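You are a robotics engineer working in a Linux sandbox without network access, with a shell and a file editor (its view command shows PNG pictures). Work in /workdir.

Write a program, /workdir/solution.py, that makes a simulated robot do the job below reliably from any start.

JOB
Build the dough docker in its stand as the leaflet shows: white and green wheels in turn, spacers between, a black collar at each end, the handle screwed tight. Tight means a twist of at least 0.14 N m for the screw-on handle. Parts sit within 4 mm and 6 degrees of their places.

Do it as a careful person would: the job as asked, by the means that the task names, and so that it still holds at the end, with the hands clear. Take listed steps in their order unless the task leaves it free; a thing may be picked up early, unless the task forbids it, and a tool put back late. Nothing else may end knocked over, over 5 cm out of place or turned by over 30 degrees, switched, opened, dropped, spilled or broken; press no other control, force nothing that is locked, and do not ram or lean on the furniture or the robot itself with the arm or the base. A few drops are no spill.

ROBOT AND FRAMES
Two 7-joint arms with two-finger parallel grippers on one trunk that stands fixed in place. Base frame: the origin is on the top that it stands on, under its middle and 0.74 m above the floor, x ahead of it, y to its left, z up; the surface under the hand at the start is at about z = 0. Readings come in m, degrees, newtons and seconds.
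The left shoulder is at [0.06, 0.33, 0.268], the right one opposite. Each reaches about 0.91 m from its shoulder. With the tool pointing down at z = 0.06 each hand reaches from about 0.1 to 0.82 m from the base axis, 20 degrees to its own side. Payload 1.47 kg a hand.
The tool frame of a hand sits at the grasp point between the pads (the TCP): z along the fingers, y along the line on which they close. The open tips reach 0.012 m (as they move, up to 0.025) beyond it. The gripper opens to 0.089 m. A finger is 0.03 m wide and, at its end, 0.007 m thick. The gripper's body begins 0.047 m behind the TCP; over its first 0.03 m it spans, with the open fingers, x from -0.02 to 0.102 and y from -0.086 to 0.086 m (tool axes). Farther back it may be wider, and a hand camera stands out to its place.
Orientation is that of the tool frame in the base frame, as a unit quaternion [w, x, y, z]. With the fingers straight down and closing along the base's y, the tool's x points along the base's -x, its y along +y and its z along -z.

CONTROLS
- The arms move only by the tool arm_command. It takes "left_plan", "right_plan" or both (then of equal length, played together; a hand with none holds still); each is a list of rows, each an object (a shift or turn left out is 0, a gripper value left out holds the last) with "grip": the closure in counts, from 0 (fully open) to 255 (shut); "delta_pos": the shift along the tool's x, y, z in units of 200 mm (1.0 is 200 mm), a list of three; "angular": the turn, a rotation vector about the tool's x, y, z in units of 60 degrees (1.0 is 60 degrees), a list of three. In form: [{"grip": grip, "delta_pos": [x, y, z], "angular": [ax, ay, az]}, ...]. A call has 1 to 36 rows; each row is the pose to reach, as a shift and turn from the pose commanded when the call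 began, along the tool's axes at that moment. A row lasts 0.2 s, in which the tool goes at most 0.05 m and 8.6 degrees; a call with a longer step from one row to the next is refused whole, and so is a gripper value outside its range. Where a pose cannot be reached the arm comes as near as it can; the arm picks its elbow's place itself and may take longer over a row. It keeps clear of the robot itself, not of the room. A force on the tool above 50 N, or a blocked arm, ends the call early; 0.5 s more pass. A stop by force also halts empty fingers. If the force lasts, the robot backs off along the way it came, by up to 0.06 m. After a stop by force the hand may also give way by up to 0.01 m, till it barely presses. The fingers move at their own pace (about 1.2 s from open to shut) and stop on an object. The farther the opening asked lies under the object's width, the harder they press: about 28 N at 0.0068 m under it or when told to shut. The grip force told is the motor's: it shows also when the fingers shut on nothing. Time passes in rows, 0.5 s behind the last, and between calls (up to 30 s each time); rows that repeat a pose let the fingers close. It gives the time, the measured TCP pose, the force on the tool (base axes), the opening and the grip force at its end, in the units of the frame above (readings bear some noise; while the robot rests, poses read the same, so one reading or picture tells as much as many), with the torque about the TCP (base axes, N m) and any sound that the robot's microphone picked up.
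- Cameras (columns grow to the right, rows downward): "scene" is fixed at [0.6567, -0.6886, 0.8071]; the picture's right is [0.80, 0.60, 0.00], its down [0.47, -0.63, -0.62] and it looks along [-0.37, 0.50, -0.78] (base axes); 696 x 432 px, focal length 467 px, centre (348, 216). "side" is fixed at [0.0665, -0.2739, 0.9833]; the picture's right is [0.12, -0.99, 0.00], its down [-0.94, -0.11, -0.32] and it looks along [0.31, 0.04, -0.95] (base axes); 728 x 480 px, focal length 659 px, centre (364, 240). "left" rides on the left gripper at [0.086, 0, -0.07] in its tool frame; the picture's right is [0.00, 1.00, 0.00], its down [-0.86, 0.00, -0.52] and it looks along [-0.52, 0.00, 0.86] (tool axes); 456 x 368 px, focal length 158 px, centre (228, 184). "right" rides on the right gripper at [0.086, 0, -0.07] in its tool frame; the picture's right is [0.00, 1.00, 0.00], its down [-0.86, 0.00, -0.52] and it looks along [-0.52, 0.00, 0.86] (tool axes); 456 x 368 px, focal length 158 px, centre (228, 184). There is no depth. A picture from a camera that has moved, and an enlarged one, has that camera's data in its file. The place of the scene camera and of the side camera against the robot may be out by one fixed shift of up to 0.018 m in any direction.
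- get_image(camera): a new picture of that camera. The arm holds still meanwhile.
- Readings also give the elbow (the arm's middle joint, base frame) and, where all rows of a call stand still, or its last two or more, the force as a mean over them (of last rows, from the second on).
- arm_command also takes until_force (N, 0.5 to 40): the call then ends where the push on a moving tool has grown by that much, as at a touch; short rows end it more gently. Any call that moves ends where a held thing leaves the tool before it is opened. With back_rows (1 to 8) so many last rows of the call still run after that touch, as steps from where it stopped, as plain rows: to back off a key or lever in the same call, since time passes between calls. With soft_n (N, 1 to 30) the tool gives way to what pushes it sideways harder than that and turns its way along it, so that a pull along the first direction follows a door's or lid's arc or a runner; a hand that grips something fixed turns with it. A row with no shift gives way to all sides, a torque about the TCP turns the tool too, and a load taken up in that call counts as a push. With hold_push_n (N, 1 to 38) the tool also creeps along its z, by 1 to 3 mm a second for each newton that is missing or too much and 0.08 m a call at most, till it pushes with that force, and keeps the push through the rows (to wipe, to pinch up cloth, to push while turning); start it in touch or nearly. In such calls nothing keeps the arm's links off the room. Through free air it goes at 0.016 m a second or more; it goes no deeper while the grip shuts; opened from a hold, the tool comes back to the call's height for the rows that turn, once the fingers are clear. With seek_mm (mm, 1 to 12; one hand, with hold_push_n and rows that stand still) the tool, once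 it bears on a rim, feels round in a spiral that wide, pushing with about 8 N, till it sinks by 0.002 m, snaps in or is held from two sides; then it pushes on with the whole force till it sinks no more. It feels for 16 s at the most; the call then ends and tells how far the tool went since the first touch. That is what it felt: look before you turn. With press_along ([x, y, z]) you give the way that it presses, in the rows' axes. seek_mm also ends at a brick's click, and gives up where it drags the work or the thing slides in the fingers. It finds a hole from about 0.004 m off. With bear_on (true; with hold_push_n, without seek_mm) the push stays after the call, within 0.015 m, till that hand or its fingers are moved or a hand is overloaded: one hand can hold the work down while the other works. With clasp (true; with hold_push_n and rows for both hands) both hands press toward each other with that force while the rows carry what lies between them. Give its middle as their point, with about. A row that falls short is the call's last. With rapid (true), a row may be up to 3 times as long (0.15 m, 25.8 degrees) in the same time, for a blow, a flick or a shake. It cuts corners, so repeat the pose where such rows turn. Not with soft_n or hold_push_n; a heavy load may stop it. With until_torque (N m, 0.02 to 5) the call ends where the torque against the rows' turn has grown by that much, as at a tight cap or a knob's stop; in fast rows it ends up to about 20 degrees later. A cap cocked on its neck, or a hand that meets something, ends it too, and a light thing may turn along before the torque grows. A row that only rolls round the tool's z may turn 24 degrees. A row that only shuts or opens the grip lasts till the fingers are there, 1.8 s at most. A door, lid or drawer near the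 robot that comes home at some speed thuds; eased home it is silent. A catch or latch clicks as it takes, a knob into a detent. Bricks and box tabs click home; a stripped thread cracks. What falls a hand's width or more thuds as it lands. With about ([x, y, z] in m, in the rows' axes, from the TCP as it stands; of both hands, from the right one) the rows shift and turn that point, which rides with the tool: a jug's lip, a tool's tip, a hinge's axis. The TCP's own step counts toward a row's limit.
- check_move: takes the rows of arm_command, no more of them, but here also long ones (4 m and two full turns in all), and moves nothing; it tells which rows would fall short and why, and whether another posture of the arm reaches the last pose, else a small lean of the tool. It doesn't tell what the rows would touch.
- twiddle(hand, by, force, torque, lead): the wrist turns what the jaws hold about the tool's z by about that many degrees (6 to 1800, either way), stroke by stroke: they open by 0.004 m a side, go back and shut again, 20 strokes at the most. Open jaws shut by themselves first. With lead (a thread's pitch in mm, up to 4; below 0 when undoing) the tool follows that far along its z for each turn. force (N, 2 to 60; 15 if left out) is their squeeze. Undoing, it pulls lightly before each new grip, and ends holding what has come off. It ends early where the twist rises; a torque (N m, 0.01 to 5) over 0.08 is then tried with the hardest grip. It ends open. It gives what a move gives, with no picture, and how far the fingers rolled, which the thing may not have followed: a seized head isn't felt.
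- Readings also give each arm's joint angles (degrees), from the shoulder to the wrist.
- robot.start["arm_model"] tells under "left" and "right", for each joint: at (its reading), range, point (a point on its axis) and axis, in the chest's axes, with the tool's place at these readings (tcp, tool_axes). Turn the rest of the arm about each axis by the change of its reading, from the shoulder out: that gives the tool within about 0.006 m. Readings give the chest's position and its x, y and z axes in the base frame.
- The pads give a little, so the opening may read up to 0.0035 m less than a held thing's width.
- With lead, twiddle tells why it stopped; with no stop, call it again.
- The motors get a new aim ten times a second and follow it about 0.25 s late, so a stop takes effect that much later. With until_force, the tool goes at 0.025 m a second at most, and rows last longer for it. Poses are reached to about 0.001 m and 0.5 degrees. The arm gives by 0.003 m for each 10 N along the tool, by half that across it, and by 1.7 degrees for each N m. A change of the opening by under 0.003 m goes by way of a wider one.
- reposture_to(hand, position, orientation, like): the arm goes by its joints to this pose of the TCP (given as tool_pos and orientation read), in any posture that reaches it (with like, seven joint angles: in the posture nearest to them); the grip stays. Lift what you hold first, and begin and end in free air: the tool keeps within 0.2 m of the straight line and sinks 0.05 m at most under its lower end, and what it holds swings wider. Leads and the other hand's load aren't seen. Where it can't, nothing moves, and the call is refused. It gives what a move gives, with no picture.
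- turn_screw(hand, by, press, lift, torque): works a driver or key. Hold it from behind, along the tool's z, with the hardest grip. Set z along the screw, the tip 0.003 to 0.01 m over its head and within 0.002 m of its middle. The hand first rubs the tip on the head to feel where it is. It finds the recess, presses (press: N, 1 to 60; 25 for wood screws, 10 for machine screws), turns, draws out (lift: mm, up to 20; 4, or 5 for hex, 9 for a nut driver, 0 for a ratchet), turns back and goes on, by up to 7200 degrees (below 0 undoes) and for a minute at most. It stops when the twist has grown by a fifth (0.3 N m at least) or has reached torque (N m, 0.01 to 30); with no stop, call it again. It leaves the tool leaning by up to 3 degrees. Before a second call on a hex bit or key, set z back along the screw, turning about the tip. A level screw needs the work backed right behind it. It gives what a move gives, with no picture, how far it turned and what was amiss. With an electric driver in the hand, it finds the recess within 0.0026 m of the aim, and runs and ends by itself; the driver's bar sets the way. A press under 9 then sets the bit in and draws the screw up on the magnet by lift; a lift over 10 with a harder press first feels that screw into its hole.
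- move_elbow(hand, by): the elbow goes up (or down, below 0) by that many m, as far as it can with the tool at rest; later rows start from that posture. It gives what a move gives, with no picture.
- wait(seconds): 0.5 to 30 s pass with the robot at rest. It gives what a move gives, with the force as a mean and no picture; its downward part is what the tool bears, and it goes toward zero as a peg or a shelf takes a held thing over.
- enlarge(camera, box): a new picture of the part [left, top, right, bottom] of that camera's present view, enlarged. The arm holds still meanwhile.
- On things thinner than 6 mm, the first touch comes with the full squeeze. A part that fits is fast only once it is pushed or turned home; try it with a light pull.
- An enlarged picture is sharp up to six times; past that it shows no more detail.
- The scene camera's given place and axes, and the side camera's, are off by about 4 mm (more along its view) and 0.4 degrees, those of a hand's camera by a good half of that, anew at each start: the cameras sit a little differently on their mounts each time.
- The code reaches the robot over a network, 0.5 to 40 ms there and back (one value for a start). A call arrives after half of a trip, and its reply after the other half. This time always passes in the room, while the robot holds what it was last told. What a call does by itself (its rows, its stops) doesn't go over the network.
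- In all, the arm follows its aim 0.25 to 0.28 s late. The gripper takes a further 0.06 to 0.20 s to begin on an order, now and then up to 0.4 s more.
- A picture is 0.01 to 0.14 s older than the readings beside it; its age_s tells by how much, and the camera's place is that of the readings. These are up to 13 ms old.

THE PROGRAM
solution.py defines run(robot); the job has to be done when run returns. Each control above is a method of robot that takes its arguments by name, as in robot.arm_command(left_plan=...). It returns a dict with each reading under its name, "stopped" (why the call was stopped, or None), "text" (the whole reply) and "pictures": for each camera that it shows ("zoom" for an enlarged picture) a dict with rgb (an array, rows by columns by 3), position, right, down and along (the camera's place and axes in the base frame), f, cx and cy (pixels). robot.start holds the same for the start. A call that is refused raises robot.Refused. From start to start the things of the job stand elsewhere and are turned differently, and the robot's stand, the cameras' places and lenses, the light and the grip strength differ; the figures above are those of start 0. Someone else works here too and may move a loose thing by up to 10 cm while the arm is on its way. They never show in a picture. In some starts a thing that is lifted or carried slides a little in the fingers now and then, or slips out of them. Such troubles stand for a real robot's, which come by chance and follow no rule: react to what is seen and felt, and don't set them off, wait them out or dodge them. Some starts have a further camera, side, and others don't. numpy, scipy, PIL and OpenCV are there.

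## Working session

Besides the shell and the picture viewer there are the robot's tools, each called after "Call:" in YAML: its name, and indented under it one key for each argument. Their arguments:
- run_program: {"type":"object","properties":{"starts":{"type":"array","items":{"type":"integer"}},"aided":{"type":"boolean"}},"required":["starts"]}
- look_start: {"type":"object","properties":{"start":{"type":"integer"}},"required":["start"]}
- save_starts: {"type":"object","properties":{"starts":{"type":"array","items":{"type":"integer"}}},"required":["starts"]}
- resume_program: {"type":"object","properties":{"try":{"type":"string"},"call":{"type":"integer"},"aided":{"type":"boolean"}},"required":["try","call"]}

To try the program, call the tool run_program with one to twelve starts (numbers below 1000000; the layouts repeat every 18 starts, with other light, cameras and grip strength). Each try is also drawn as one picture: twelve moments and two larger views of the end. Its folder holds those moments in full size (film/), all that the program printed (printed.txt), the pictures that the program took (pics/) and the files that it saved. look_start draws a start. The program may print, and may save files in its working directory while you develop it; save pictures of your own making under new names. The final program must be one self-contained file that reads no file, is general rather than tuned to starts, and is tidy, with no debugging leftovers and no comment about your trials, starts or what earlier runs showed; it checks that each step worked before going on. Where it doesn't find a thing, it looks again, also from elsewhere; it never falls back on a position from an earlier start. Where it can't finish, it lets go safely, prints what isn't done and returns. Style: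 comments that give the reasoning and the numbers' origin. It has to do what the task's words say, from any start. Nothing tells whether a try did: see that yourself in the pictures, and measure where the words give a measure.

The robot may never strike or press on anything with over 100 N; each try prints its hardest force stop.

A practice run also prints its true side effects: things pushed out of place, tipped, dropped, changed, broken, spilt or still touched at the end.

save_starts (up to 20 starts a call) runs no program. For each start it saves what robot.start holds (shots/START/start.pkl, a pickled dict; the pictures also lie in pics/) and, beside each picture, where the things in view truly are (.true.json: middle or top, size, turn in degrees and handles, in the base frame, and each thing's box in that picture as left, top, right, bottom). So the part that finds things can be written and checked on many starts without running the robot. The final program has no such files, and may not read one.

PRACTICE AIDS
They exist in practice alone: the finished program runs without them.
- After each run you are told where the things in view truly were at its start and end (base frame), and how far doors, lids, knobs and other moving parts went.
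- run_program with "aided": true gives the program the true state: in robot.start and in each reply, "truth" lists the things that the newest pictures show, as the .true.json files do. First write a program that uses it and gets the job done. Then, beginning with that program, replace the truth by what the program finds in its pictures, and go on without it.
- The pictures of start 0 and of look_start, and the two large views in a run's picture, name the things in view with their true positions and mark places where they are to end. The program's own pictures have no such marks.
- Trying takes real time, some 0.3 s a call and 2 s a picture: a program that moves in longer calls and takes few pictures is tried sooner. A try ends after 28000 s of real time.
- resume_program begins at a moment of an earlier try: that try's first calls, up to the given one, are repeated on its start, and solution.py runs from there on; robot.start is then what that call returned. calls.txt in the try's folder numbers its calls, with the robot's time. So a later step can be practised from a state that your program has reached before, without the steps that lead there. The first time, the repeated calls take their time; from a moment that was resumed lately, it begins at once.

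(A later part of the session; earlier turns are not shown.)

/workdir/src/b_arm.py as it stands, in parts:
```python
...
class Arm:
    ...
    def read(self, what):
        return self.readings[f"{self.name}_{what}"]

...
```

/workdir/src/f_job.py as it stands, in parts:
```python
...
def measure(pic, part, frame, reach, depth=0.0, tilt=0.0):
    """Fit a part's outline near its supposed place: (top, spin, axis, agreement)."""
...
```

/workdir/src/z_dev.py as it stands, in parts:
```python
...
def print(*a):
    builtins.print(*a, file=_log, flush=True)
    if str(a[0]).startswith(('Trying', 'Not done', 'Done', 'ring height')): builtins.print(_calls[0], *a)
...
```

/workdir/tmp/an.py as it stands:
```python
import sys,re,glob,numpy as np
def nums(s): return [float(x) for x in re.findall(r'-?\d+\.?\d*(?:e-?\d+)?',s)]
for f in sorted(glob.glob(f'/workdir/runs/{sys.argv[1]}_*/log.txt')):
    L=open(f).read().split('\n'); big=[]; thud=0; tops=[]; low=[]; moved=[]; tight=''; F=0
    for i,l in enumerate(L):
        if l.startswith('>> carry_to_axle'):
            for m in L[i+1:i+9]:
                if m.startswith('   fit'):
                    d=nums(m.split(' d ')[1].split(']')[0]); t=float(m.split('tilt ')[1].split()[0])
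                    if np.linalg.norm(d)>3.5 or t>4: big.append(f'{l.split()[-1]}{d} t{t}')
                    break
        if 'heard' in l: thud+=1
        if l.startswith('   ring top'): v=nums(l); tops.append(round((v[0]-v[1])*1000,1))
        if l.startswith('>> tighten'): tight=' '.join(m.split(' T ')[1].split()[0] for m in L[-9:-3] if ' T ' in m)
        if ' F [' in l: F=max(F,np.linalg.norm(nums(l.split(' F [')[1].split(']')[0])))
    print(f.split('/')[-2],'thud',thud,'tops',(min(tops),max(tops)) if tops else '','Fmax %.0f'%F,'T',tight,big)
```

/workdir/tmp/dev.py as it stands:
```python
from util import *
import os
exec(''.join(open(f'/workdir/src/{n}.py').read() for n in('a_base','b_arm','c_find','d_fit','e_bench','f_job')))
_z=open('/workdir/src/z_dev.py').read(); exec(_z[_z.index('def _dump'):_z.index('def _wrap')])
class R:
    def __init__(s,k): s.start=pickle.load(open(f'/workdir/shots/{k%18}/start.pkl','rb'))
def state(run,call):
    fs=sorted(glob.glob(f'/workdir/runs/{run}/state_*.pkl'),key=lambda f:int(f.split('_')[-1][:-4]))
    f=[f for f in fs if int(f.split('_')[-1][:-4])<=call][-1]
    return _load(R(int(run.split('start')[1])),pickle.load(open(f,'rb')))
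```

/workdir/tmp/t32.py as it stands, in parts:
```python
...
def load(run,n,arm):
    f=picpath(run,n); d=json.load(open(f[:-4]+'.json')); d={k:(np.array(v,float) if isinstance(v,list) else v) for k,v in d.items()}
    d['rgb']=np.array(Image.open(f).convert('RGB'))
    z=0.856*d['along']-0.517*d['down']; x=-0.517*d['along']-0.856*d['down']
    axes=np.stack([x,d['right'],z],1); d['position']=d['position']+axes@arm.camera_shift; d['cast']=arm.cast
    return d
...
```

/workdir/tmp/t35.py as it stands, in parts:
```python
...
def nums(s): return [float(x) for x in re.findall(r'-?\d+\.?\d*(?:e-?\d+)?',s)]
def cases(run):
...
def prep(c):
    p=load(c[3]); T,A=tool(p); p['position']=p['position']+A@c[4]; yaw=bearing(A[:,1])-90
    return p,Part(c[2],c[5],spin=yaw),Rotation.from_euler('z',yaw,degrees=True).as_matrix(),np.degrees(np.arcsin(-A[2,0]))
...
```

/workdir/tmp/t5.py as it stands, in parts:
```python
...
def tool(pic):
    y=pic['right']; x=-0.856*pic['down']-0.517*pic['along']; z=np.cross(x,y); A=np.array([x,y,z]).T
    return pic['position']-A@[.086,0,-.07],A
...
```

Call:
run_program:
  starts: [148,152,144,157]

```text
start 148: the program ran to its end; ended at 569 s after 452 calls; force stops 0; side effects: none; picture: runs/023_start148/film.png
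truly, at the start (base frame, m): end collar middle [0.178, -0.365, 0.025], turned -83.0 degrees; fine pin wheel middle [0.377, 0.171, 0.025], turned -100.0 degrees; spacer middle [0.171, -0.307, 0.025], turned -69.0 degrees; coarse pin wheel middle [0.32, -0.198, 0.025], turned -62.0 degrees; spacer middle [0.165, -0.25, 0.025], turned -55.0 degrees; fine pin wheel middle [0.351, 0.088, 0.025], turned -72.0 degrees; spacer middle [0.158, -0.192, 0.025], turned -41.0 degrees; coarse pin wheel middle [0.243, -0.295, 0.025], turned -34.0 degrees; spacer middle [0.225, 0.222, 0.025], turned -51.0 degrees; fine pin wheel middle [0.294, 0.197, 0.025], turned -44.0 degrees; spacer middle [0.208, 0.167, 0.025], turned -37.0 degrees; coarse pin wheel middle [0.233, -0.208, 0.025], turned -6.0 degrees; spacer middle [0.19, 0.112, 0.025], turned -23.0 degrees; fine pin wheel middle [0.268, 0.114, 0.025], turned -16.0 degrees; end collar middle [0.242, 0.278, 0.025], turned -9.0 degrees; screw-on handle middle [0.33, -0.285, 0.058], turned -83.0 degrees
truly, at the end (base frame, m): end collar middle [0.23, -0.05, 0.085], turned -102.0 degrees; fine pin wheel middle [0.23, -0.05, 0.208], turned -93.0 degrees; spacer middle [0.23, -0.05, 0.179], turned -76.0 degrees; coarse pin wheel middle [0.23, -0.05, 0.151], turned -56.0 degrees; spacer middle [0.23, -0.05, 0.142], turned -27.0 degrees; fine pin wheel middle [0.23, -0.05, 0.132], turned -75.0 degrees; spacer middle [0.23, -0.05, 0.104], turned -44.0 degrees; coarse pin wheel middle [0.23, -0.05, 0.189], turned 11.0 degrees; spacer middle [0.23, -0.05, 0.198], turned -54.0 degrees; fine pin wheel middle [0.23, -0.05, 0.17], turned -48.0 degrees; spacer middle [0.23, -0.05, 0.161], turned -33.0 degrees; coarse pin wheel middle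 [0.23, -0.05, 0.114], turned -20.0 degrees; spacer middle [0.23, -0.05, 0.123], turned -27.0 degrees; fine pin wheel middle [0.23, -0.05, 0.095], turned -7.0 degrees; end collar middle [0.23, -0.05, 0.218], turned -10.0 degrees; screw-on handle middle [0.23, -0.05, 0.264], turned -34.0 degrees

start 152: the program ran to its end; ended at 605 s after 468 calls; force stops 0; side effects: none; picture: runs/023_start152/film.png
truly, at the start (base frame, m): end collar middle [0.425, -0.542, 0.025], turned -54.0 degrees; fine pin wheel middle [0.157, -0.054, 0.025], turned -13.0 degrees; spacer middle [0.391, -0.495, 0.025], turned -40.0 degrees; coarse pin wheel middle [0.466, -0.327, 0.025], turned -33.0 degrees; spacer middle [0.357, -0.449, 0.025], turned -26.0 degrees; fine pin wheel middle [0.239, -0.083, 0.025], turned 15.0 degrees; spacer middle [0.323, -0.402, 0.025], turned -12.0 degrees; coarse pin wheel middle [0.448, -0.449, 0.025], turned -5.0 degrees; spacer middle [0.1, -0.204, 0.025], turned 36.0 degrees; fine pin wheel middle [0.128, -0.136, 0.025], turned 43.0 degrees; spacer middle [0.155, -0.223, 0.025], turned 50.0 degrees; coarse pin wheel middle [0.396, -0.379, 0.025], turned 23.0 degrees; spacer middle [0.21, -0.243, 0.025], turned 64.0 degrees; fine pin wheel middle [0.21, -0.165, 0.025], turned 71.0 degrees; end collar middle [0.046, -0.184, 0.025], turned 78.0 degrees; screw-on handle middle [0.518, -0.398, 0.058], turned -54.0 degrees
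truly, at the end (base frame, m): end collar middle [0.34, -0.226, 0.218], turned -45.0 degrees; fine pin wheel middle [0.34, -0.226, 0.208], turned -3.0 degrees; spacer middle [0.339, -0.226, 0.198], turned -29.0 degrees; coarse pin wheel middle [0.34, -0.226, 0.114], turned -15.0 degrees; spacer middle [0.34, -0.227, 0.161], turned -9.0 degrees; fine pin wheel middle [0.34, -0.226, 0.132], turned 13.0 degrees; spacer middle [0.34, -0.226, 0.123], turned 0.0 degrees; coarse pin wheel middle [0.339, -0.226, 0.189], turned -12.0 degrees; spacer middle [0.339, -0.226, 0.179], turned 44.0 degrees; fine pin wheel middle [0.34, -0.226, 0.17], turned 36.0 degrees; spacer middle [0.339, -0.226, 0.142], turned 17.0 degrees; coarse pin wheel middle [0.339, -0.226, 0.151], turned 21.0 degrees; spacer middle [0.34, -0.226, 0.104], turned -32.0 degrees; fine pin wheel middle [0.34, -0.226, 0.095], turned 65.0 degrees; end collar middle [0.34, -0.226, 0.085], turned 63.0 degrees; screw-on handle middle [0.34, -0.226, 0.264], turned -73.0 degrees

start 144: the program ran to its end; ended at 653 s after 489 calls; force stops 0; side effects: none; picture: runs/023_start144/film.png
truly, at the start (base frame, m): end collar middle [0.545, -0.443, 0.025], turned -28.0 degrees; fine pin wheel middle [0.283, -0.027, 0.025], turned -52.0 degrees; spacer middle [0.494, -0.416, 0.025], turned -14.0 degrees; coarse pin wheel middle [0.488, -0.232, 0.025], turned -7.0 degrees; spacer middle [0.442, -0.389, 0.025], turned 0.0 degrees; fine pin wheel middle [0.328, -0.102, 0.025], turned -24.0 degrees; spacer middle [0.391, -0.362, 0.025], turned 14.0 degrees; coarse pin wheel middle [0.524, -0.349, 0.025], turned 21.0 degrees; spacer middle [0.144, -0.105, 0.025], turned -3.0 degrees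; fine pin wheel middle [0.208, -0.071, 0.025], turned 4.0 degrees; spacer middle [0.173, -0.155, 0.025], turned 11.0 degrees; coarse pin wheel middle [0.447, -0.309, 0.025], turned 49.0 degrees; spacer middle [0.203, -0.205, 0.025], turned 25.0 degrees; fine pin wheel middle [0.253, -0.146, 0.025], turned 32.0 degrees; end collar middle [0.114, -0.055, 0.025], turned 39.0 degrees; screw-on handle middle [0.565, -0.272, 0.058], turned -28.0 degrees
truly, at the end (base frame, m): end collar middle [0.34, -0.226, 0.218], turned -28.0 degrees; fine pin wheel middle [0.34, -0.226, 0.208], turned -28.0 degrees; spacer middle [0.339, -0.226, 0.198], turned -16.0 degrees; coarse pin wheel middle [0.34, -0.226, 0.151], turned -50.0 degrees; spacer middle [0.339, -0.226, 0.161], turned -4.0 degrees; fine pin wheel middle [0.34, -0.226, 0.132], turned -41.0 degrees; spacer middle [0.339, -0.226, 0.123], turned 21.0 degrees; coarse pin wheel middle [0.339, -0.226, 0.189], turned -13.0 degrees; spacer middle [0.34, -0.226, 0.179], turned -6.0 degrees; fine pin wheel middle [0.339, -0.226, 0.17], turned -6.0 degrees; spacer middle [0.34, -0.226, 0.142], turned 9.0 degrees; coarse pin wheel middle [0.34, -0.226, 0.114], turned 19.0 degrees; spacer middle [0.34, -0.226, 0.104], turned 56.0 degrees; fine pin wheel middle [0.339, -0.226, 0.095], turned 56.0 degrees; end collar middle [0.34, -0.226, 0.085], turned 16.0 degrees; screw-on handle middle [0.34, -0.226, 0.264], turned -73.0 degrees
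64 Trying again: the white is not round the axle.
396 Trying again: the handle did not go on the axle.
403 Trying again: the handle did not go on the axle.
411 Trying again: the handle did not go on the axle.

start 157: the program ran to its end; ended at 542 s after 429 calls; force stops 0; side effects: none; picture: runs/023_start157/film.png
truly, at the start (base frame, m): end collar middle [0.518, -0.478, 0.025], turned -25.0 degrees; fine pin wheel middle [0.247, -0.054, 0.025], turned -53.0 degrees; spacer middle [0.466, -0.453, 0.025], turned -11.0 degrees; coarse pin wheel middle [0.45, -0.27, 0.025], turned -4.0 degrees; spacer middle [0.413, -0.429, 0.025], turned 3.0 degrees; fine pin wheel middle [0.29, -0.13, 0.025], turned -25.0 degrees; spacer middle [0.36, -0.405, 0.025], turned 17.0 degrees; coarse pin wheel middle [0.493, -0.385, 0.025], turned 24.0 degrees; spacer middle [0.106, -0.131, 0.025], turned -4.0 degrees; fine pin wheel middle [0.171, -0.098, 0.025], turned 3.0 degrees; spacer middle [0.135, -0.181, 0.025], turned 10.0 degrees; coarse pin wheel middle [0.414, -0.349, 0.025], turned 52.0 degrees; spacer middle [0.164, -0.231, 0.025], turned 24.0 degrees; fine pin wheel middle [0.215, -0.173, 0.025], turned 31.0 degrees; end collar middle [0.077, -0.081, 0.025], turned 38.0 degrees; screw-on handle middle [0.529, -0.306, 0.058], turned -25.0 degrees
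truly, at the end (base frame, m): end collar middle [0.339, -0.226, 0.218], turned -26.0 degrees; fine pin wheel middle [0.339, -0.226, 0.17], turned -51.0 degrees; spacer middle [0.339, -0.226, 0.198], turned -10.0 degrees; coarse pin wheel middle [0.339, -0.226, 0.114], turned 21.0 degrees; spacer middle [0.34, -0.226, 0.161], turned 9.0 degrees; fine pin wheel middle [0.339, -0.226, 0.095], turned -28.0 degrees; spacer middle [0.34, -0.226, 0.123], turned 29.0 degrees; coarse pin wheel middle [0.339, -0.226, 0.189], turned 22.0 degrees; spacer middle [0.339, -0.226, 0.179], turned -9.0 degrees; fine pin wheel middle [0.339, -0.226, 0.208], turned -6.0 degrees; spacer middle [0.339, -0.226, 0.142], turned 13.0 degrees; coarse pin wheel middle [0.339, -0.226, 0.151], turned 57.0 degrees; spacer middle [0.34, -0.226, 0.104], turned 24.0 degrees; fine pin wheel middle [0.339, -0.226, 0.132], turned 38.0 degrees; end collar middle [0.339, -0.226, 0.085], turned 39.0 degrees; screw-on handle middle [0.339, -0.226, 0.264], turned 17.0 degrees
```

```bash
cd /workdir; cp -r src src_023; python3 tmp/an.py 023; f=runs/023_start144/log.txt; n=$(grep -n "TROUBLE thread" $f | head -1 | cut -d: -f1); sed -n "$((n-16)),$((n+22))p" $f | cut -c1-170; echo; n=$(grep -n ">> start_thread" $f | head -1 | cut -d: -f1); sed -n "$((n-14)),$((n+75))p" $f | cut -c1-190 | grep -v "^>> \(enter\|carry\|back\|start\)\|^!!"
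```

```text
023_start144 thud 1 tops (-1.9, 3.1) Fmax 8 T 0.0 []
023_start148 thud 0 tops (-1.7, 2.9) Fmax 3 T 0.01 ['green[0.6, 0.6, 3.6] t2.0']
023_start152 thud 0 tops (-2.9, 3.3) Fmax 8 T 0.0 ['white[2.5, 1.9, 5.2] t0.0', 'green[0.8, -1.6, 6.4] t2.0']
023_start157 thud 0 tops (-0.9, 2.6) Fmax 3 T -0.01 []
55 arm_comma r 69.0 [0.2519, -0.146, 0.0641] F [0.9, 0.1, -0.3] T 0.01 w 0.0544  
56 arm_comma r 71.1 [0.2513, -0.1453, 0.3199] F [0.6, -0.1, -0.2] T 0.0 w 0.0544  
>> thread right white
>> enter right white 0.006
>> carry_to_axle right white
57 reposture r 72.5 [0.34, -0.2268, 0.32] F [-0.6, -0.1, 0.0] T -0.01 w 0.0544 [19.5, -35.3, 0.6, 133.2, 0.2, 82.3, 11.8] 
58 enlarge right pic#15
   fit [ 0.3406 -0.227   0.3115] d [ 0.2 -0.6  0.4] spin 0.0 tilt 0.8 score 0.51 0.4s
   fit [ 0.3404 -0.227   0.3111] d [-0.2 -0.  -0.4] spin -11.4 tilt 0.8 score 0.48 0.3s
59 arm_comma r 74.2 [0.3411, -0.2262, 0.2643] F [-0.8, -0.1, -1.2] T 0.01 w 0.0544  
60 arm_comma r 74.9 [0.3385, -0.2255, 0.2616] F [-0.2, -0.2, -0.1] T -0.01 w 0.0544  
61 arm_comma r 75.7 [0.3399, -0.2265, 0.2617] F [0.0, 0.4, 0.0] T 0.02 w 0.0544  
62 arm_comma r 77.0 [0.3393, -0.2265, 0.2515] F [0.4, -0.2, -0.5] T 0.0 w 0.0544  
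63 arm_comma r 79.7 [0.336, -0.228, 0.1968] F [0.7, 0.2, -0.8] T -0.01 w 0.0544  
64 enlarge right pic#16
   fit [ 0.3361 -0.2282  0.1879] d [-4.  -1.7  0. ] spin 0.0 tilt 0.0 score 0.38 0.1s
!! TROUBLE thread the white is not round the axle
Trying again: the white is not round the axle.
>> back_off
65 arm_comma r 81.2 [0.3394, -0.2262, 0.3206] F [-0.9, 0.8, -0.3] T -0.01 w 0.0544  
>> thread right white
>> enter right white 0.006
>> carry_to_axle right white
66 reposture r 82.4 [0.3397, -0.2264, 0.3195] F [0.8, -0.2, -0.7] T 0.03 w 0.0544 [20.3, -35.3, 0.1, 133.3, 0.0, 82.3, -10.4] 
67 enlarge right pic#17
   fit [ 0.3396 -0.2274  0.3102] d [-0.5 -0.9 -0.4] spin 0.0 tilt 2.0 score 0.53 0.4s
   fit [ 0.3399 -0.2272  0.3106] d [0.3 0.2 0.4] spin 11.4 tilt 0.0 score 0.49 0.2s
68 arm_comma r 84.0 [0.3405, -0.2262, 0.2635] F [0.3, 0.3, 0.1] T 0.0 w 0.0544  
69 arm_comma r 84.7 [0.3401, -0.2247, 0.2616] F [0.5, 0.2, 0.3] T -0.02 w 0.0544  
70 arm_comma r 85.4 [0.3404, -0.2261, 0.2617] F [0.6, 0.7, -0.7] T -0.02 w 0.0544  
71 arm_comma r 86.8 [0.3393, -0.2248, 0.2524] F [-0.1, 0.6, 0.2] T 0.01 w 0.0544  
72 arm_comma r 89.5 [0.3391, -0.2258, 0.199] F [0.0, -0.6, -0.3] T 0.02 w 0.0544  
73 enlarge right pic#18
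   fit [ 0.3396 -0.226   0.1901] d [-0.5  0.4  0. ] spin 0.0 tilt 0.0 score 0.38 0.1s
74 arm_comma r 90.8 [0.339, -0.2259, 0.199] F [0.0, 0.9, 0.5] T -0.03 w 0.0727  ['heard: thud']
>> find_on_axle white
75 enlarge right pic#19
   fit [ 0.3406 -0.226   0.1   ] d [0.4 0.5 0. ] spin 0.0 tilt 0.0 score 0.34 0.1s
   on axle [ 0.3401 -0.2265  0.1   ]

   plan right [ 0.5665 -0.2736  0.075 ] roll 238 lean 0
381 reposture r 457.6 [0.5665, -0.2742, 0.32] F [0.6, 0.1, 0.3] T 0.01 w 0.0416 [7.0, 5.8, -0.8, 95.0, 0.1, 79.1, -58.0] 
382 check_move every row is in reach
383 arm_comma r 459.1 [0.5643, -0.2719, 0.1347] F [0.0, -0.4, 0.1] T 0.0 w 0.0416  
384 arm_comma r 460.1 [0.5661, -0.274, 0.1249] F [-0.3, -0.2, -0.2] T -0.01 w 0.0416  
385 enlarge right pic#86
   fit [ 0.5657 -0.2735  0.095 ] d [-0.8  0.2  0. ] spin 63.3 tilt 0.0 score 0.58 0.1s
   fit [ 0.5639 -0.2761  0.087 ] d [-0.6 -1.2  0. ] spin 61.9 tilt 0.0 score 0.39 0.1s
   fit [ 0.5634 -0.282   0.075 ] d [ 1.9 -5.2  0. ] spin 62.3 tilt 0.0 score 0.39 0.0s
386 arm_comma r 461.1 [0.5664, -0.2739, 0.1253] F [-0.2, 0.1, 0.6] T -0.01 w 0.0416  
387 arm_comma r 463.6 [0.5661, -0.2735, 0.0748] F [0.1, 0.4, 0.6] T 0.0 w 0.0416  
388 arm_comma r 464.9 [0.5656, -0.2735, 0.0747] F [-0.5, -0.3, 0.1] T -0.02 w 0.0237  
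389 arm_comma r 466.1 [0.5668, -0.2731, 0.1002] F [-0.5, 0.1, -0.5] T 0.0 w 0.0237  
390 arm_comma r 468.0 [0.5646, -0.2743, 0.3195] F [-0.2, 0.2, -0.8] T 0.01 w 0.0237  
391 reposture r 469.9 [0.3398, -0.2268, 0.3197] F [0.1, -0.2, -0.6] T 0.01 w 0.0237 [19.5, -35.6, 0.6, 133.5, 0.3, 82.0, -0.3] 
392 enlarge right pic#87
   fit [ 0.3384 -0.2278  0.3395] d [-1.4 -1.1 -0.5] spin -180.4 tilt 2.0 score 0.64 0.8s
393 arm_comma r 471.4 [0.3422, -0.2251, 0.301] F [0.6, 0.6, -0.6] T 0.02 w 0.0237  
394 arm_comma r 472.2 [0.3414, -0.225, 0.298] F [-0.5, 0.5, 0.1] T -0.03 w 0.0237  
395 arm_comma r 473.6 [0.3411, -0.225, 0.2934] F [0.7, -0.1, 0.0] T 0.01 w 0.0237  ["stopped in row 4 (right hand): the force on the tool changed by as much as was asked; the commanded pose 
396 arm_comma r 490.7 [0.3468, -0.2232, 0.2935] F [-0.2, 0.6, 8.0] T -0.03 w 0.0237  ['the right tool went since the first touch: [0.0055, 0.0016, 0.0003]']
Trying again: the handle did not go on the axle.
397 arm_comma r 491.4 [0.3438, -0.2248, 0.3146] F [0.4, 0.5, 0.1] T 0.0 w 0.0237  
398 reposture r 492.2 [0.3411, -0.2253, 0.3202] F [-0.5, -0.6, -0.8] T -0.04 w 0.0237 [18.9, -35.3, 1.1, 133.3, 0.6, 81.9, -0.5] 
399 enlarge right pic#88
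   fit [ 0.3394 -0.2263  0.34  ] d [-0.3  0.   0. ] spin -180.4 tilt 2.0 score 0.63 0.6s
400 arm_comma r 493.6 [0.3432, -0.2249, 0.2995] F [0.3, -0.3, -0.1] T -0.01 w 0.0237  
401 arm_comma r 494.4 [0.3411, -0.2253, 0.2981] F [0.0, 1.1, 0.0] T -0.01 w 0.0237  
402 arm_comma r 495.9 [0.3415, -0.226, 0.2935] F [-0.1, -0.7, 0.9] T -0.01 w 0.0237  ["stopped in row 5 (right hand): the force on the tool changed by as much as was asked; the commanded pos
403 arm_comma r 513.0 [0.3448, -0.2305, 0.2935] F [-0.3, 0.4, 7.3] T 0.0 w 0.0237  ['the right tool went since the first touch: [0.0023, -0.0048, 0.0001]']
Trying again: the handle did not go on the axle.
404 arm_comma r 513.7 [0.3439, -0.2297, 0.3159] F [0.0, -0.8, -0.8] T -0.01 w 0.0237  
405 reposture r 514.5 [0.3417, -0.2253, 0.3202] F [-0.3, 0.8, -0.3] T 0.02 w 0.0237 [18.4, -35.2, 1.5, 133.2, 0.9, 81.9, -0.8] 
406 enlarge right pic#89
   fit [ 0.3401 -0.2265  0.34  ] d [ 0.1 -0.2  0. ] spin -179.8 tilt 2.0 score 0.63 0.7s
407 arm_comma r 516.0 [0.3409, -0.2269, 0.3003] F [0.0, 0.7, -0.1] T 0.0 w 0.0237  
408 arm_comma r 516.7 [0.3411, -0.2243, 0.2977] F [0.1, 0.1, -1.0] T -0.03 w 0.0237  
409 arm_comma r 517.4 [0.3424, -0.2254, 0.2975] F [0.4, 0.1, 0.2] T -0.02 w 0.0237  
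410 arm_comma r 518.9 [0.3428, -0.2238, 0.2933] F [0.1, 0.0, 0.7] T 0.01 w 0.0237  ["stopped in row 4 (right hand): the force on the tool changed by as much as was asked; the commanded pose 
411 arm_comma r 536.0 [0.348, -0.2226, 0.2935] F [-0.4, -0.2, 6.8] T 0.02 w 0.0237  ['the right tool went since the first touch: [0.0047, 0.001, 0.0002]']
Trying again: the handle did not go on the axle.
412 arm_comma r 536.7 [0.348, -0.2235, 0.3154] F [-0.5, 0.4, -0.7] T -0.03 w 0.0237  
413 reposture r 537.5 [0.3419, -0.2254, 0.3198] F [0.8, -0.7, -0.4] T -0.01 w 0.0237 [19.1, -35.1, 0.9, 133.2, 0.5, 81.8, -0.5] 
414 enlarge right pic#90
   fit [ 0.3417 -0.2259  0.3401] d [1.5 0.7 0.5] spin -179.8 tilt 0.8 score 0.64 0.6s
415 arm_comma r 538.9 [0.3392, -0.2256, 0.2999] F [0.1, -0.1, 0.0] T 0.0 w 0.0237  
416 arm_comma r 539.6 [0.3404, -0.2254, 0.2975] F [0.4, 0.0, -0.7] T 0.0 w 0.0237  
417 arm_comma r 541.3 [0.3415, -0.2265, 0.2887] F [-0.9, -0.5, 0.6] T -0.03 w 0.0237  ["stopped in row 6 (right hand): the force on the tool changed by as much as was asked; the commanded po
418 arm_comma r 544.2 [0.3397, -0.2273, 0.2885] F [-1.1, 0.6, -3.3] T -0.01 w 0.0237  
419 arm_comma r 545.4 [0.3402, -0.2271, 0.2889] F [-0.2, 0.8, -0.1] T 0.04 w 0.044  
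>> find_on_axle handle
420 arm_comma r 546.3 [0.3405, -0.2266, 0.3585] F [-0.4, -0.2, 0.4] T 0.0 w 0.044  
421 enlarge right pic#91
   fit [ 0.3395 -0.2244  0.3045] d [-0.7  2.1  0. ] spin -69.1 tilt 0.0 score 0.47 0.2s
   ring top 0.30755695307884356 expected 0.3045
   on axle [ 0.3401 -0.2265  0.3076]
>> tighten right handle
422 arm_comma r 547.3 [0.3406, -0.2265, 0.358] F [0.5, 0.4, -0.6] T -0.01 w 0.044  
423 reposture r 551.4 [0.3403, -0.2261, 0.3603] F [-0.4, -0.2, 0.0] T 0.03 w 0.044 [20.0, -34.4, 0.2, 126.1, 0.1, 88.2, -90.5] 
424 arm_comma r 554.8 [0.339, -0.2258, 0.2898] F [-0.6, 0.2, 0.4] T -0.03 w 0.044  
425 arm_comma r 555.5 [0.3406, -0.2265, 0.2874] F [-0.9, -0.1, 0.5] T -0.04 w 0.044  
426 arm_comma r 556.9 [0.3405, -0.2265, 0.2872] F [0.3, -0.7, 0.6] T -0.01 w 0.0242  
427 arm_comma r 559.0 [0.3414, -0.2275, 0.2867] F [-1.0, 0.4, 5.2] T 0.0 w 0.0242  
428 arm_comma r 560.6 [0.3413, -0.2276, 0.2866] F [-0.2, 0.0, -0.3] T 0.01 w 0.044  
429 arm_comma r 562.7 [0.3407, -0.2272, 0.2852] F [-0.3, 0.9, -0.2] T 0.01 w 0.044  
430 arm_comma r 564.1 [0.3407, -0.2272, 0.2852] F [0.0, 0.1, -0.9] T -0.03 w 0.0242  
431 arm_comma r 566.2 [0.3415, -0.2274, 0.2848] F [-0.5, 0.8, 0.4] T 0.02 w 0.0242  
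432 arm_comma r 567.4 [0.3415, -0.2275, 0.2848] F [0.1, 0.5, -1.2] T 0.01 w 0.0441  
433 arm_comma r 569.5 [0.3407, -0.2277, 0.2853] F [-0.3, 0.2, -0.5] T 0.03 w 0.0441  
```

```bash
cd /workdir; grep -h "since the first touch" runs/0{17,18,19,20,22,23}_*/log.txt | sed 's/.*touch: //' | tr '\n' ' '; echo; ls runs/023_start144 | head -30 | tr '\n' ' '; head -c 600 runs/023_start144/calls.txt; cd tmp; cat > t42.py <<'E'
from t35 import *
def one(c):
    p,s,fr,lean=prep(c); T,A=tool(load(c[3]))
    top,spin,axis,sc=measure(p,s,fr,0.008,depth=0.012,tilt=8)
    L=open(f'/workdir/runs/{c[0]}/log.txt').read().split('\n')
    i=[k for k,l in enumerate(L) if l.endswith('pic#%d'%c[1])][0]
    res=[l for l in L[i:i+14] if 'stopped in row' in l]
    z=nums(res[0].split('[')[1].split(']')[0])[2] if res else 0
    return c[0],c[1],'picked',((s.top-T)@A*1000).round(1),'top',((top-T)@A*1000).round(1),'foot',((top-0.075*axis-T)@A*1000).round(1),round(sc,2),z
if __name__=='__main__':
    C=[c for r in ('018','019','020','022','023') for c in cases(r) if c[2]=='handle']
    for r in Pool(2).map(one,C): print(*r)
E
python3 t42.py
```

```text
[0.0043, 0.0005, -0.0719]', 'stopped in row 1 (right hand): it sank and bears again, or is held from two sides; the commanded pose is now the measured one'] [0.0054, 0.0014, -0.0002]'] [0.0039, -0.0039, -0.0008]'] [0.0014, -0.0046, 0.0001]'] [0.0051, 0.0014, -0.0008]'] [0.0017, -0.005, 0.0002]'] [0.0022, -0.0051, 0.0002]'] [0.0047, 0.0018, 0.0002]'] [0.0014, -0.005, 0.0001]'] [0.0052, 0.0017, 0.0002]'] [0.0004, -0.0004, -0.0063]', 'stopped in row 1 (right hand): it sank and bears again, or is held from two sides; the commanded pose is now the measured one'] [0.0012, -0.0046, -0.0002]'] [0.0002, 0.0009, -0.0065]', 'stopped in row 1 (right hand): it sank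 and bears again, or is held from two sides; the commanded pose is now the measured one'] [-0.0015, -0.0008, -0.0776]'] [0.0006, -0.0011, -0.0054]', 'stopped in row 1 (left hand): it sank and bears again, or is held from two sides; the commanded pose is now the measured one'] [0.0055, 0.0016, 0.0003]'] [0.0023, -0.0048, 0.0001]'] [0.0047, 0.001, 0.0002]'] [0.0047, 0.0015, -0.0004]'] 
calls.txt film film.png log.txt pics printed.txt solution.py state_124.pkl state_148.pkl state_169.pkl state_190.pkl state_20.pkl state_215.pkl state_238.pkl state_260.pkl state_283.pkl state_306.pkl state_328.pkl state_352.pkl state_377.pkl state_421.pkl state_44.pkl state_76.pkl state_99.pkl 1 2.0 s reposture_to
2 4.0 s reposture_to
3 8.1 s reposture_to
4 8.1 s enlarge
5 10.9 s reposture_to
6 11.9 s arm_command
7 11.9 s enlarge
8 12.9 s arm_command
9 13.0 s enlarge
10 13.8 s arm_command
11 17.7 s reposture_to
12 18.6 s arm_command
13 18.6 s enlarge
14 19.7 s arm_command
15 19.7 s enlarge
16 20.8 s arm_command
17 23.2 s reposture_to
18 23.2 s enlarge
19 25.6 s reposture_to
20 25.6 s enlarge
21 28.6 s reposture_to
22 30.0 s arm_command
23 30.0 s enlarge
24 30.4 s check_move
25 31.9 s arm_command
26 34.9 s arm_command
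27 34.9 s enlarge
28 37.0 s arm_command
29 37.8 s arm_command
30 3018_start132 70 picked [  1.4  -0.2 -17.7] top [  2.1  -0.2 -20.1] foot [ 2.5  0.  54.9] 0.53 0.2905
018_start133 70 picked [ -0.1  -0.  -18.7] top [ -0.4   0.1 -18.7] foot [-0.   0.1 56.3] 0.57 0.2895
018_start134 70 picked [  0.6   0.6 -17.2] top [ -1.4   0.4 -16.6] foot [-0.6  0.1 58.4] 0.5 0.2914
018_start135 70 picked [ -0.4  -0.  -19.6] top [ -2.3   0.  -16.7] foot [-2.5  0.  58.3] 0.56 0
018_start136 70 picked [ -0.4   1.1 -19. ] top [ -1.2   0.2 -19. ] foot [-1.2  0.2 56. ] 0.51 0.2894
018_start137 70 picked [  2.3   0.4 -18.3] top [  0.5   0.2 -15.5] foot [ 1.1  0.2 59.5] 0.54 0.2902
018_start138 72 picked [  0.5  -1.2 -18.5] top [ -2.3  -0.3 -15.3] foot [-2.1 -0.1 59.7] 0.53 0.29
018_start139 70 picked [ -0.1   0.2 -18.7] top [ -0.3  -0.3 -18.7] foot [-0.2 -0.5 56.3] 0.51 0.29
018_start140 70 picked [  0.5  -0.3 -20.1] top [  0.8   0.4 -20.1] foot [ 0.9  0.2 54.9] 0.53 0.2881
018_start141 70 picked [  0.9  -0.2 -17.4] top [ -0.1  -0.3 -18.8] foot [ 1.5 -0.4 56.1] 0.59 0.2908
019_start146 70 picked [  1.6  -0.1 -19.3] top [ -1.9   0.3 -12.7] foot [ 9.1  0.3 61.5] 0.4 0.2931
019_start147 70 picked [ -0.   -0.3 -20.4] top [ -1.4   0.1 -18.2] foot [-1.3  0.2 56.8] 0.53 0.2883
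019_start150 70 picked [  1.5  -0.2 -18.4] top [ -0.5   0.2 -16.4] foot [-0.2  0.1 58.6] 0.53 0.2899
020_start131 74 picked [ -0.8  -0.4 -18.6] top [ -1.    0.4 -18.6] foot [-0.5  0.  56.4] 0.51 0.2899
020_start142 71 picked [  1.1   0.1 -19.4] top [  1.   -0.4 -20.8] foot [ 1.8 -0.3 54.2] 0.56 0.2892
020_start143 72 picked [ -0.8   0.8 -19.5] top [ -3.  -0. -14.] foot [-2.9 -0.1 61. ] 0.56 0
020_start144 70 picked [  0.1  -0.4 -19.6] top [ -1.2  -0.  -17.3] foot [-1.2 -0.1 57.7] 0.55 0.2931
020_start145 74 picked [  2.1  -0.6 -17.7] top [  1.2  -0.5 -19.2] foot [ 2.  -0.4 55.8] 0.56 0.2909
020_start149 72 picked [ -1.9  -0.1 -18.9] top [ -4.6   0.1 -15.9] foot [-4.2 -0.1 59.1] 0.53 0.2894
020_start151 70 picked [  1.8   2.1 -19.7] top [  1.3   0.4 -21.9] foot [ 2.4  0.4 53. ] 0.56 0.2884
020_start152 70 picked [ -1.2  -0.8 -19.7] top [ -3.3  -0.1 -16.7] foot [-3.2 -0.  58.3] 0.52 0.2887
022_start144 70 picked [  0.6  -0.9 -19.9] top [ -0.1  -0.6 -19.9] foot [ 1.2 -0.3 55.1] 0.62 0.2888
022_start144 71 picked [  0.1  -0.4 -19.9] top [ -1.4  -0.2 -19.3] foot [ 1.6 -0.1 55.7] 0.67 0.2941
022_start144 72 picked [ -1.4  -0.4 -19.3] top [ -1.3  -0.3 -19. ] foot [ 0.6  0.1 56. ] 0.65 0.2935
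022_start144 73 picked [ -1.6  -0.6 -18.8] top [ -0.4  -0.3 -19.4] foot [ 0.6 -0.3 55.6] 0.63 0.2933
022_start144 74 picked [ -1.   -0.1 -19.4] top [ -1.5  -0.2 -19.1] foot [ 0.7 -0.1 55.9] 0.62 0.2932
022_start144 75 picked [ -0.7  -0.4 -19. ] top [ -0.7  -0.3 -19.3] foot [ 0.3 -0.2 55.7] 0.64 0.2932
022_start144 76 picked [ -0.7  -0.1 -19.2] top [ -0.   -0.3 -19.6] foot [ 0.6  0.  55.3] 0.64 0.2888
022_start144 77 picked [  0.1  -0.3 -19.6] top [ -0.8  -0.3 -19.2] foot [ 1.  -0.1 55.7] 0.65 0.2889
022_start144 78 picked [ -1.1  -0.7 -19.6] top [  0.5  -0.2 -19.5] foot [ 0.7 -0.1 55.5] 0.67 0.289
022_start144 79 picked [  1.1  -0.  -19.3] top [ -0.6  -0.3 -19. ] foot [ 0.8 -0.1 56. ] 0.67 0.2889
023_start144 87 picked [ -0.3  -0.8 -19.7] top [ -1.9  -0.2 -19.2] foot [ 0.5 -0.3 55.8] 0.64 0.2934
023_start144 88 picked [ -1.6  -0.1 -19.2] top [ -0.6  -0.2 -19.7] foot [ 0.3 -0.1 55.3] 0.62 0.2935
023_start144 89 picked [ -1.9  -0.3 -19.2] top [ -1.9  -0.2 -19.2] foot [ 0.5 -0.1 55.8] 0.63 0.2933
023_start144 90 picked [ -2.2  -0.1 -19.2] top [ -0.6  -0.2 -19.7] foot [ 0.3 -0.2 55.3] 0.64 0.2887
023_start148 85 picked [  0.2  -1.1 -19.1] top [ -3.6   0.4 -18.6] foot [-0.5  0.4 56.3] 0.63 0.2894
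023_start152 85 picked [ -1.1   0.  -19.8] top [ -2.3   0.2 -21. ] foot [ 0.5  0.2 54. ] 0.65 0.2891
023_start157 85 picked [  0.8   0.5 -19.5] top [ -0.8  -0.  -18.9] foot [ 0.4 -0.  56.1] 0.66 0.2892
```

```bash
cd /workdir; for k in "148:0.6 0.6 3.6" "152:2.5 1.9 5.2" "152:0.8 -1.6 6.4"; do s=${k%%:*}; f=runs/023_start$s/log.txt; pat=$(echo ${k#*:} | sed 's/ / */g'); n=$(grep -n "d \[ *$pat\]" $f | head -1 | cut -d: -f1); sed -n "$((n-27)),$((n+12))p" $f | grep -v "^>>" | cut -c1-125; echo; done
```

```text
273 arm_comma r 330.6 [0.2414, -0.2806, 0.3198] F [0.0, 0.1, 0.1] T -0.03 w 0.0727  
274 enlarge right pic#63
   stock h0.87 g1.00 c0.94 s1.00 w1.00
   fit [ 0.244  -0.2952  0.03  ] d [ 0.  -0.2  0. ] spin 0.0 tilt 0.0 score 0.54 0.0s
   fit [ 0.244  -0.2952  0.03  ] d [0. 0. 0.] spin 1.6 tilt 0.0 score 0.60 0.0s
   plan right [ 0.2394 -0.2824  0.0413] roll 95 lean -40
275 check_move every row is in reach
276 arm_comma r 332.7 [0.2387, -0.2828, 0.1341] F [0.4, -0.5, 0.6] T 0.02 w 0.0727  
277 arm_comma r 335.5 [0.2403, -0.2821, 0.0772] F [-1.2, -0.7, 0.3] T 0.0 w 0.0727  
278 enlarge right pic#64
   fit [ 0.244  -0.2955  0.03  ] d [ 0.  -0.2  0. ] spin 0.0 tilt 0.0 score 0.53 0.1s
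   fit [ 0.244  -0.2955  0.03  ] d [0. 0. 0.] spin 1.6 tilt 0.0 score 0.59 0.1s
   fit [ 0.2441 -0.2955  0.022 ] d [ 0.2 -0.4  0. ] spin 0.0 tilt 0.0 score 0.37 0.0s
   fit [ 0.2441 -0.2954  0.022 ] d [0.  0.1 0. ] spin 1.6 tilt 0.0 score 0.41 0.0s
   fit [ 0.2439 -0.2953  0.01  ] d [ 0.1 -0.3  0. ] spin 0.0 tilt 0.0 score 0.28 0.0s
   fit [ 0.2439 -0.2953  0.01  ] d [0. 0. 0.] spin 1.6 tilt 0.0 score 0.30 0.1s
279 arm_comma r 337.8 [0.2408, -0.2827, 0.0402] F [0.3, -0.6, -0.2] T 0.03 w 0.0727  
280 arm_comma r 339.6 [0.2407, -0.2829, 0.0401] F [-0.3, -0.2, -0.1] T 0.01 w 0.0533  
281 arm_comma r 340.5 [0.2412, -0.2817, 0.0662] F [-0.2, 0.7, -0.3] T 0.04 w 0.0533  
282 arm_comma r 342.4 [0.2405, -0.2822, 0.3197] F [-0.7, -0.6, -0.4] T 0.02 w 0.0533  
283 reposture r 344.5 [0.2185, -0.046, 0.3201] F [-1.0, 0.4, 0.8] T -0.02 w 0.0533 [83.7, -28.0, 3.6, 134.6, -36.7, 86.2, 111
284 enlarge right pic#65
   fit [ 0.2311 -0.0505  0.3136] d [0.6 0.6 3.6] spin 0.0 tilt 2.0 score 0.55 0.5s
   fit [ 0.231  -0.0504  0.313 ] d [-0.   0.  -0.6] spin -0.4 tilt 0.8 score 0.63 0.3s
285 arm_comma r 346.1 [0.2188, -0.0462, 0.2618] F [-0.7, 0.5, 0.4] T -0.02 w 0.0533  
286 arm_comma r 346.9 [0.2174, -0.0471, 0.2603] F [0.0, -0.7, 0.4] T 0.04 w 0.0533  
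287 arm_comma r 347.6 [0.2182, -0.0453, 0.26] F [-0.1, 0.2, 0.5] T -0.01 w 0.0533  
288 arm_comma r 348.3 [0.2183, -0.0466, 0.2598] F [0.0, 0.6, 0.1] T -0.01 w 0.0533  
289 arm_comma r 350.4 [0.2185, -0.0465, 0.2504] F [0.1, 0.1, -0.9] T 0.02 w 0.0533  
290 arm_comma r 352.4 [0.2165, -0.0452, 0.2139] F [0.2, -0.6, -1.2] T 0.0 w 0.0533  
291 enlarge right pic#66
   fit [ 0.229  -0.0499  0.2067] d [-1.7  0.7  0. ] spin 0.0 tilt 0.0 score 0.52 0.1s
292 arm_comma r 353.6 [0.2161, -0.0454, 0.2137] F [0.0, 0.7, 0.4] T 0.01 w 0.0727  
293 arm_comma r 354.7 [0.2167, -0.047, 0.3206] F [0.2, -0.8, 0.4] T 0.0 w 0.0727  

46 enlarge right pic#13
   stock s0.99 s0.98 s0.97 w1.00 w1.00 w1.00 w1.00 h0.98 c1.00 s0.99 s0.98 s0.97 g1.00 g1.00 g0.99
   fit [ 0.2115 -0.1647  0.03  ] d [-0.5  0.3  0. ] spin 0.0 tilt 0.0 score 0.43 0.0s
   fit [ 0.2115 -0.1646  0.03  ] d [0.  0.2 0. ] spin 4.4 tilt 0.0 score 0.55 0.0s
   plan right [ 0.2128 -0.1622  0.0403] roll 193 lean 10
47 check_move every row is in reach
48 arm_comma r 67.4 [0.2139, -0.1633, 0.136] F [-1.2, -0.8, 0.3] T -0.01 w 0.0726  
49 arm_comma r 70.4 [0.2122, -0.1604, 0.0739] F [-0.3, -0.3, 0.5] T 0.02 w 0.0726  
50 enlarge right pic#14
   fit [ 0.2108 -0.1664  0.03  ] d [-0.7 -1.8  0. ] spin 0.0 tilt 0.0 score 0.49 0.1s
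   fit [ 0.2108 -0.1663  0.03  ] d [0.  0.1 0. ] spin -18.4 tilt 0.0 score 0.52 0.0s
   fit [ 0.2076 -0.1724  0.022 ] d [-2.7 -5.8  0. ] spin 0.0 tilt 0.0 score 0.23 0.0s
   fit [ 0.2069 -0.1735  0.022 ] d [-0.7 -1.1  0. ] spin 4.0 tilt 0.0 score 0.30 0.1s
   fit [ 0.2158 -0.163   0.01  ] d [7.3 6.7 0. ] spin 0.0 tilt 0.0 score 0.17 0.1s
   fit [ 0.2157 -0.163   0.01  ] d [-0.1  0.   0. ] spin -11.4 tilt 0.0 score 0.13 0.1s
51 arm_comma r 71.5 [0.2122, -0.1643, 0.0748] F [0.5, -1.4, -1.0] T -0.01 w 0.0726  
52 arm_comma r 73.7 [0.2136, -0.1635, 0.0418] F [1.1, -0.6, 0.6] T 0.02 w 0.0726  
53 arm_comma r 74.4 [0.2126, -0.1634, 0.0396] F [0.9, -0.3, 0.2] T -0.03 w 0.0726  
54 arm_comma r 76.3 [0.2126, -0.1634, 0.0397] F [-0.1, 0.4, 0.3] T -0.02 w 0.0545  
55 arm_comma r 77.4 [0.2108, -0.165, 0.0657] F [0.4, 0.5, 0.9] T -0.01 w 0.0545  
56 arm_comma r 79.4 [0.2076, -0.1645, 0.3199] F [0.1, -0.7, -0.4] T 0.0 w 0.0545  
57 reposture r 80.6 [0.3426, -0.2238, 0.32] F [0.0, 0.0, 0.2] T 0.01 w 0.0545 [24.0, -27.3, 0.4, 126.4, -4.7, 89.4, -28.4] 
58 enlarge right pic#15
   fit [ 0.3429 -0.2245  0.3155] d [2.5 1.9 5.2] spin 0.0 tilt 0.0 score 0.55 0.4s
   fit [ 0.3429 -0.2245  0.3155] d [0. 0. 0.] spin -10.6 tilt 0.0 score 0.48 0.2s
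59 arm_comma r 82.2 [0.3376, -0.2262, 0.2588] F [-0.6, 0.6, -0.7] T 0.01 w 0.0545  
60 arm_comma r 82.9 [0.3403, -0.2252, 0.2577] F [-0.8, -0.1, 0.7] T 0.0 w 0.0545  
61 arm_comma r 84.5 [0.3412, -0.2251, 0.2479] F [0.0, -0.1, 0.2] T 0.05 w 0.0545  
62 arm_comma r 87.0 [0.3404, -0.2244, 0.1951] F [-0.6, 0.7, 0.1] T 0.0 w 0.0545  
63 enlarge right pic#16
   fit [ 0.3406 -0.225   0.1906] d [0.4 1.2 0. ] spin 0.0 tilt 0.0 score 0.39 0.1s
64 arm_comma r 88.5 [0.3404, -0.2244, 0.1951] F [0.3, -0.3, -0.1] T -0.03 w 0.072  
65 enlarge right pic#17
   fit [ 0.3408 -0.2251  0.1   ] d [0.7 1.1 0. ] spin 0.0 tilt 0.0 score 0.37 0.1s
   on axle [ 0.3401 -0.2262  0.1   ]

287 arm_comma r 349.2 [0.449, -0.4501, 0.3197] F [0.3, 0.0, -0.2] T 0.01 w 0.073  
288 enlarge right pic#63
   stock h0.90 c0.99 s0.99 g1.00 w1.00
   fit [ 0.4496 -0.4494  0.03  ] d [-0.4  0.6  0. ] spin 0.0 tilt 0.0 score 0.53 0.0s
   fit [ 0.4497 -0.4494  0.03  ] d [0.2 0.  0. ] spin -4.6 tilt 0.0 score 0.59 0.0s
   plan right [ 0.4497 -0.4494  0.0385] roll 192 lean 0
289 check_move every row is in reach
290 arm_comma r 351.2 [0.4519, -0.4485, 0.1354] F [-0.1, -0.1, -0.1] T -0.06 w 0.073  
291 arm_comma r 354.2 [0.4477, -0.4488, 0.0712] F [0.0, 0.3, -0.5] T 0.02 w 0.073  
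292 enlarge right pic#64
   fit [ 0.4482 -0.449   0.03  ] d [-1.5  0.4  0. ] spin 0.0 tilt 0.0 score 0.56 0.1s
   fit [ 0.4482 -0.4491  0.03  ] d [ 0.  -0.1  0. ] spin -4.6 tilt 0.0 score 0.56 0.0s
   fit [ 0.4433 -0.4488  0.022 ] d [-4.5  0.1  0. ] spin 0.0 tilt 0.0 score 0.26 0.0s
   fit [ 0.4422 -0.4489  0.022 ] d [-1.2 -0.1  0. ] spin -4.6 tilt 0.0 score 0.33 0.0s
   fit [ 0.4489 -0.444   0.01  ] d [3.8 4.1 0. ] spin 0.0 tilt 0.0 score 0.15 0.0s
   fit [ 0.4491 -0.4445  0.01  ] d [ 0.2 -0.4  0. ] spin -18.0 tilt 0.0 score 0.15 0.0s
293 arm_comma r 356.4 [0.4488, -0.4503, 0.0372] F [-1.2, -0.1, -0.9] T 0.02 w 0.073  
294 arm_comma r 358.2 [0.4489, -0.4506, 0.037] F [-0.8, 0.1, 0.1] T 0.0 w 0.0533  
295 arm_comma r 359.2 [0.4478, -0.4495, 0.0637] F [0.1, 0.3, -0.6] T 0.02 w 0.0533  
296 arm_comma r 361.1 [0.4502, -0.4454, 0.3227] F [-1.1, -0.2, 0.2] T -0.03 w 0.0533  
297 reposture r 362.7 [0.3404, -0.2274, 0.3197] F [-0.3, -0.2, 0.1] T -0.02 w 0.0533 [20.7, -35.5, -0.5, 133.4, -0.2, 82.0, 3
298 enlarge right pic#65
   fit [ 0.3407 -0.2275  0.3191] d [ 0.8 -1.6  6.4] spin 0.0 tilt 2.0 score 0.56 0.5s
   fit [ 0.3416 -0.2277  0.3199] d [ 0.9 -0.2  0.8] spin -0.8 tilt 1.2 score 0.48 0.2s
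299 arm_comma r 364.5 [0.3374, -0.2255, 0.2541] F [0.3, 0.1, 0.4] T -0.02 w 0.0533  
300 arm_comma r 365.2 [0.3384, -0.2261, 0.2532] F [0.1, 0.6, -0.5] T 0.01 w 0.0533  
301 arm_comma r 366.8 [0.3403, -0.2261, 0.2434] F [0.6, -0.5, 0.1] T 0.02 w 0.0533  
302 arm_comma r 368.7 [0.337, -0.2263, 0.2085] F [0.2, 0.5, -0.4] T 0.0 w 0.0533  
303 enlarge right pic#66
   fit [ 0.3377 -0.2264  0.2087] d [-2.4 -0.2  0. ] spin 0.0 tilt 0.0 score 0.43 0.1s
304 arm_comma r 370.0 [0.337, -0.2264, 0.2085] F [-0.2, 0.5, -0.7] T 0.03 w 0.0727  
305 enlarge right pic#67
   fit [ 0.3409 -0.2266  0.195 ] d [ 0.8 -0.4  0. ] spin 0.0 tilt 0.0 score 0.42 0.1s
   on axle [ 0.3401 -0.2262  0.195 ]
```

```bash
cd /workdir/tmp; cat > t43.py <<'E'
import sys,re,glob,numpy as np,collections
def nums(s): return [float(x) for x in re.findall(r'-?\d+\.?\d*(?:e-?\d+)?',s)]
D=collections.defaultdict(list)
for run in sys.argv[1:]:
  for f in sorted(glob.glob(f'/workdir/runs/{run}_*/log.txt')):
    L=open(f).read().split('\n'); ctx=None
    for i,l in enumerate(L):
        if l.startswith('>> pick'): kind=l.split()[-1]; ctx='pick'; n=0
        if l.startswith('>> carry'): ctx='hand'; n=0
        if l.startswith('>> find_on'): ctx='axle'; n=0
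        if 'enlarge' in l and ctx: n+=1; first=True
        if l.startswith('   fit') and ctx and first:
            first=False
            name={'hand':'hand' if n==1 else 'prerel','axle':'axle%d'%min(n,2),'pick':'pick%d'%min(n,2)}[ctx]
            D[name,kind].append((float(l.split('score ')[1].split()[0]),np.linalg.norm(nums(l.split(' d ')[1].split(']')[0]))))
for k in sorted(D):
    a=np.array(D[k]); print(*k,len(a),'score',np.percentile(a[:,0],[0,10,50]).round(2),'off',np.percentile(a[:,1],[50,90,100]).round(1))
E
python3 t43.py 023
```

```text
axle1 collar 8 score [0.49 0.51 0.56] off [0.9 1.3 1.7]
axle1 green 12 score [0.38 0.4  0.46] off [0.9 1.3 1.4]
axle1 handle 8 score [0.47 0.47 0.52] off [1.9 2.4 2.7]
axle1 spacer 24 score [0.6  0.61 0.64] off [0.7 1.1 1.3]
axle1 white 16 score [0.33 0.34 0.37] off [0.9 1.3 1.4]
hand collar 8 score [0.6  0.6  0.62] off [1.5 2.7 3.3]
hand green 12 score [0.55 0.56 0.57] off [1.2 3.6 6.6]
hand handle 7 score [0.63 0.63 0.64] off [1.8 2.2 2.8]
hand spacer 24 score [0.6  0.62 0.64] off [1.2 2.6 3.4]
hand white 17 score [0.51 0.51 0.53] off [0.9 2.3 6.1]
pick1 collar 8 score [0.7  0.7  0.71] off [0.9 1.5 1.7]
pick1 green 12 score [0.49 0.51 0.52] off [0.5 0.9 1.2]
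pick1 handle 4 score [0.41 0.42 0.44] off [2.8 3.7 3.8]
pick1 spacer 24 score [0.64 0.67 0.7 ] off [1.8 2.6 2.9]
pick1 white 16 score [0.4  0.4  0.41] off [0.9 1.1 1.1]
pick2 collar 8 score [0.54 0.55 0.68] off [1.  1.2 1.5]
pick2 green 12 score [0.53 0.54 0.56] off [0.9 1.5 1.6]
pick2 handle 4 score [0.53 0.54 0.57] off [0.9 1.5 1.7]
pick2 spacer 24 score [0.57 0.6  0.71] off [0.9 1.5 2.1]
pick2 white 16 score [0.48 0.49 0.52] off [1.  1.6 1.9]
prerel collar 8 score [0.47 0.48 0.52] off [0.8 1.7 2. ]
prerel green 12 score [0.4  0.41 0.46] off [1.  1.8 2.4]
prerel spacer 24 score [0.51 0.52 0.55] off [1.3 2.1 2.3]
prerel white 17 score [0.36 0.37 0.39] off [1.3 2.4 4.3]
```

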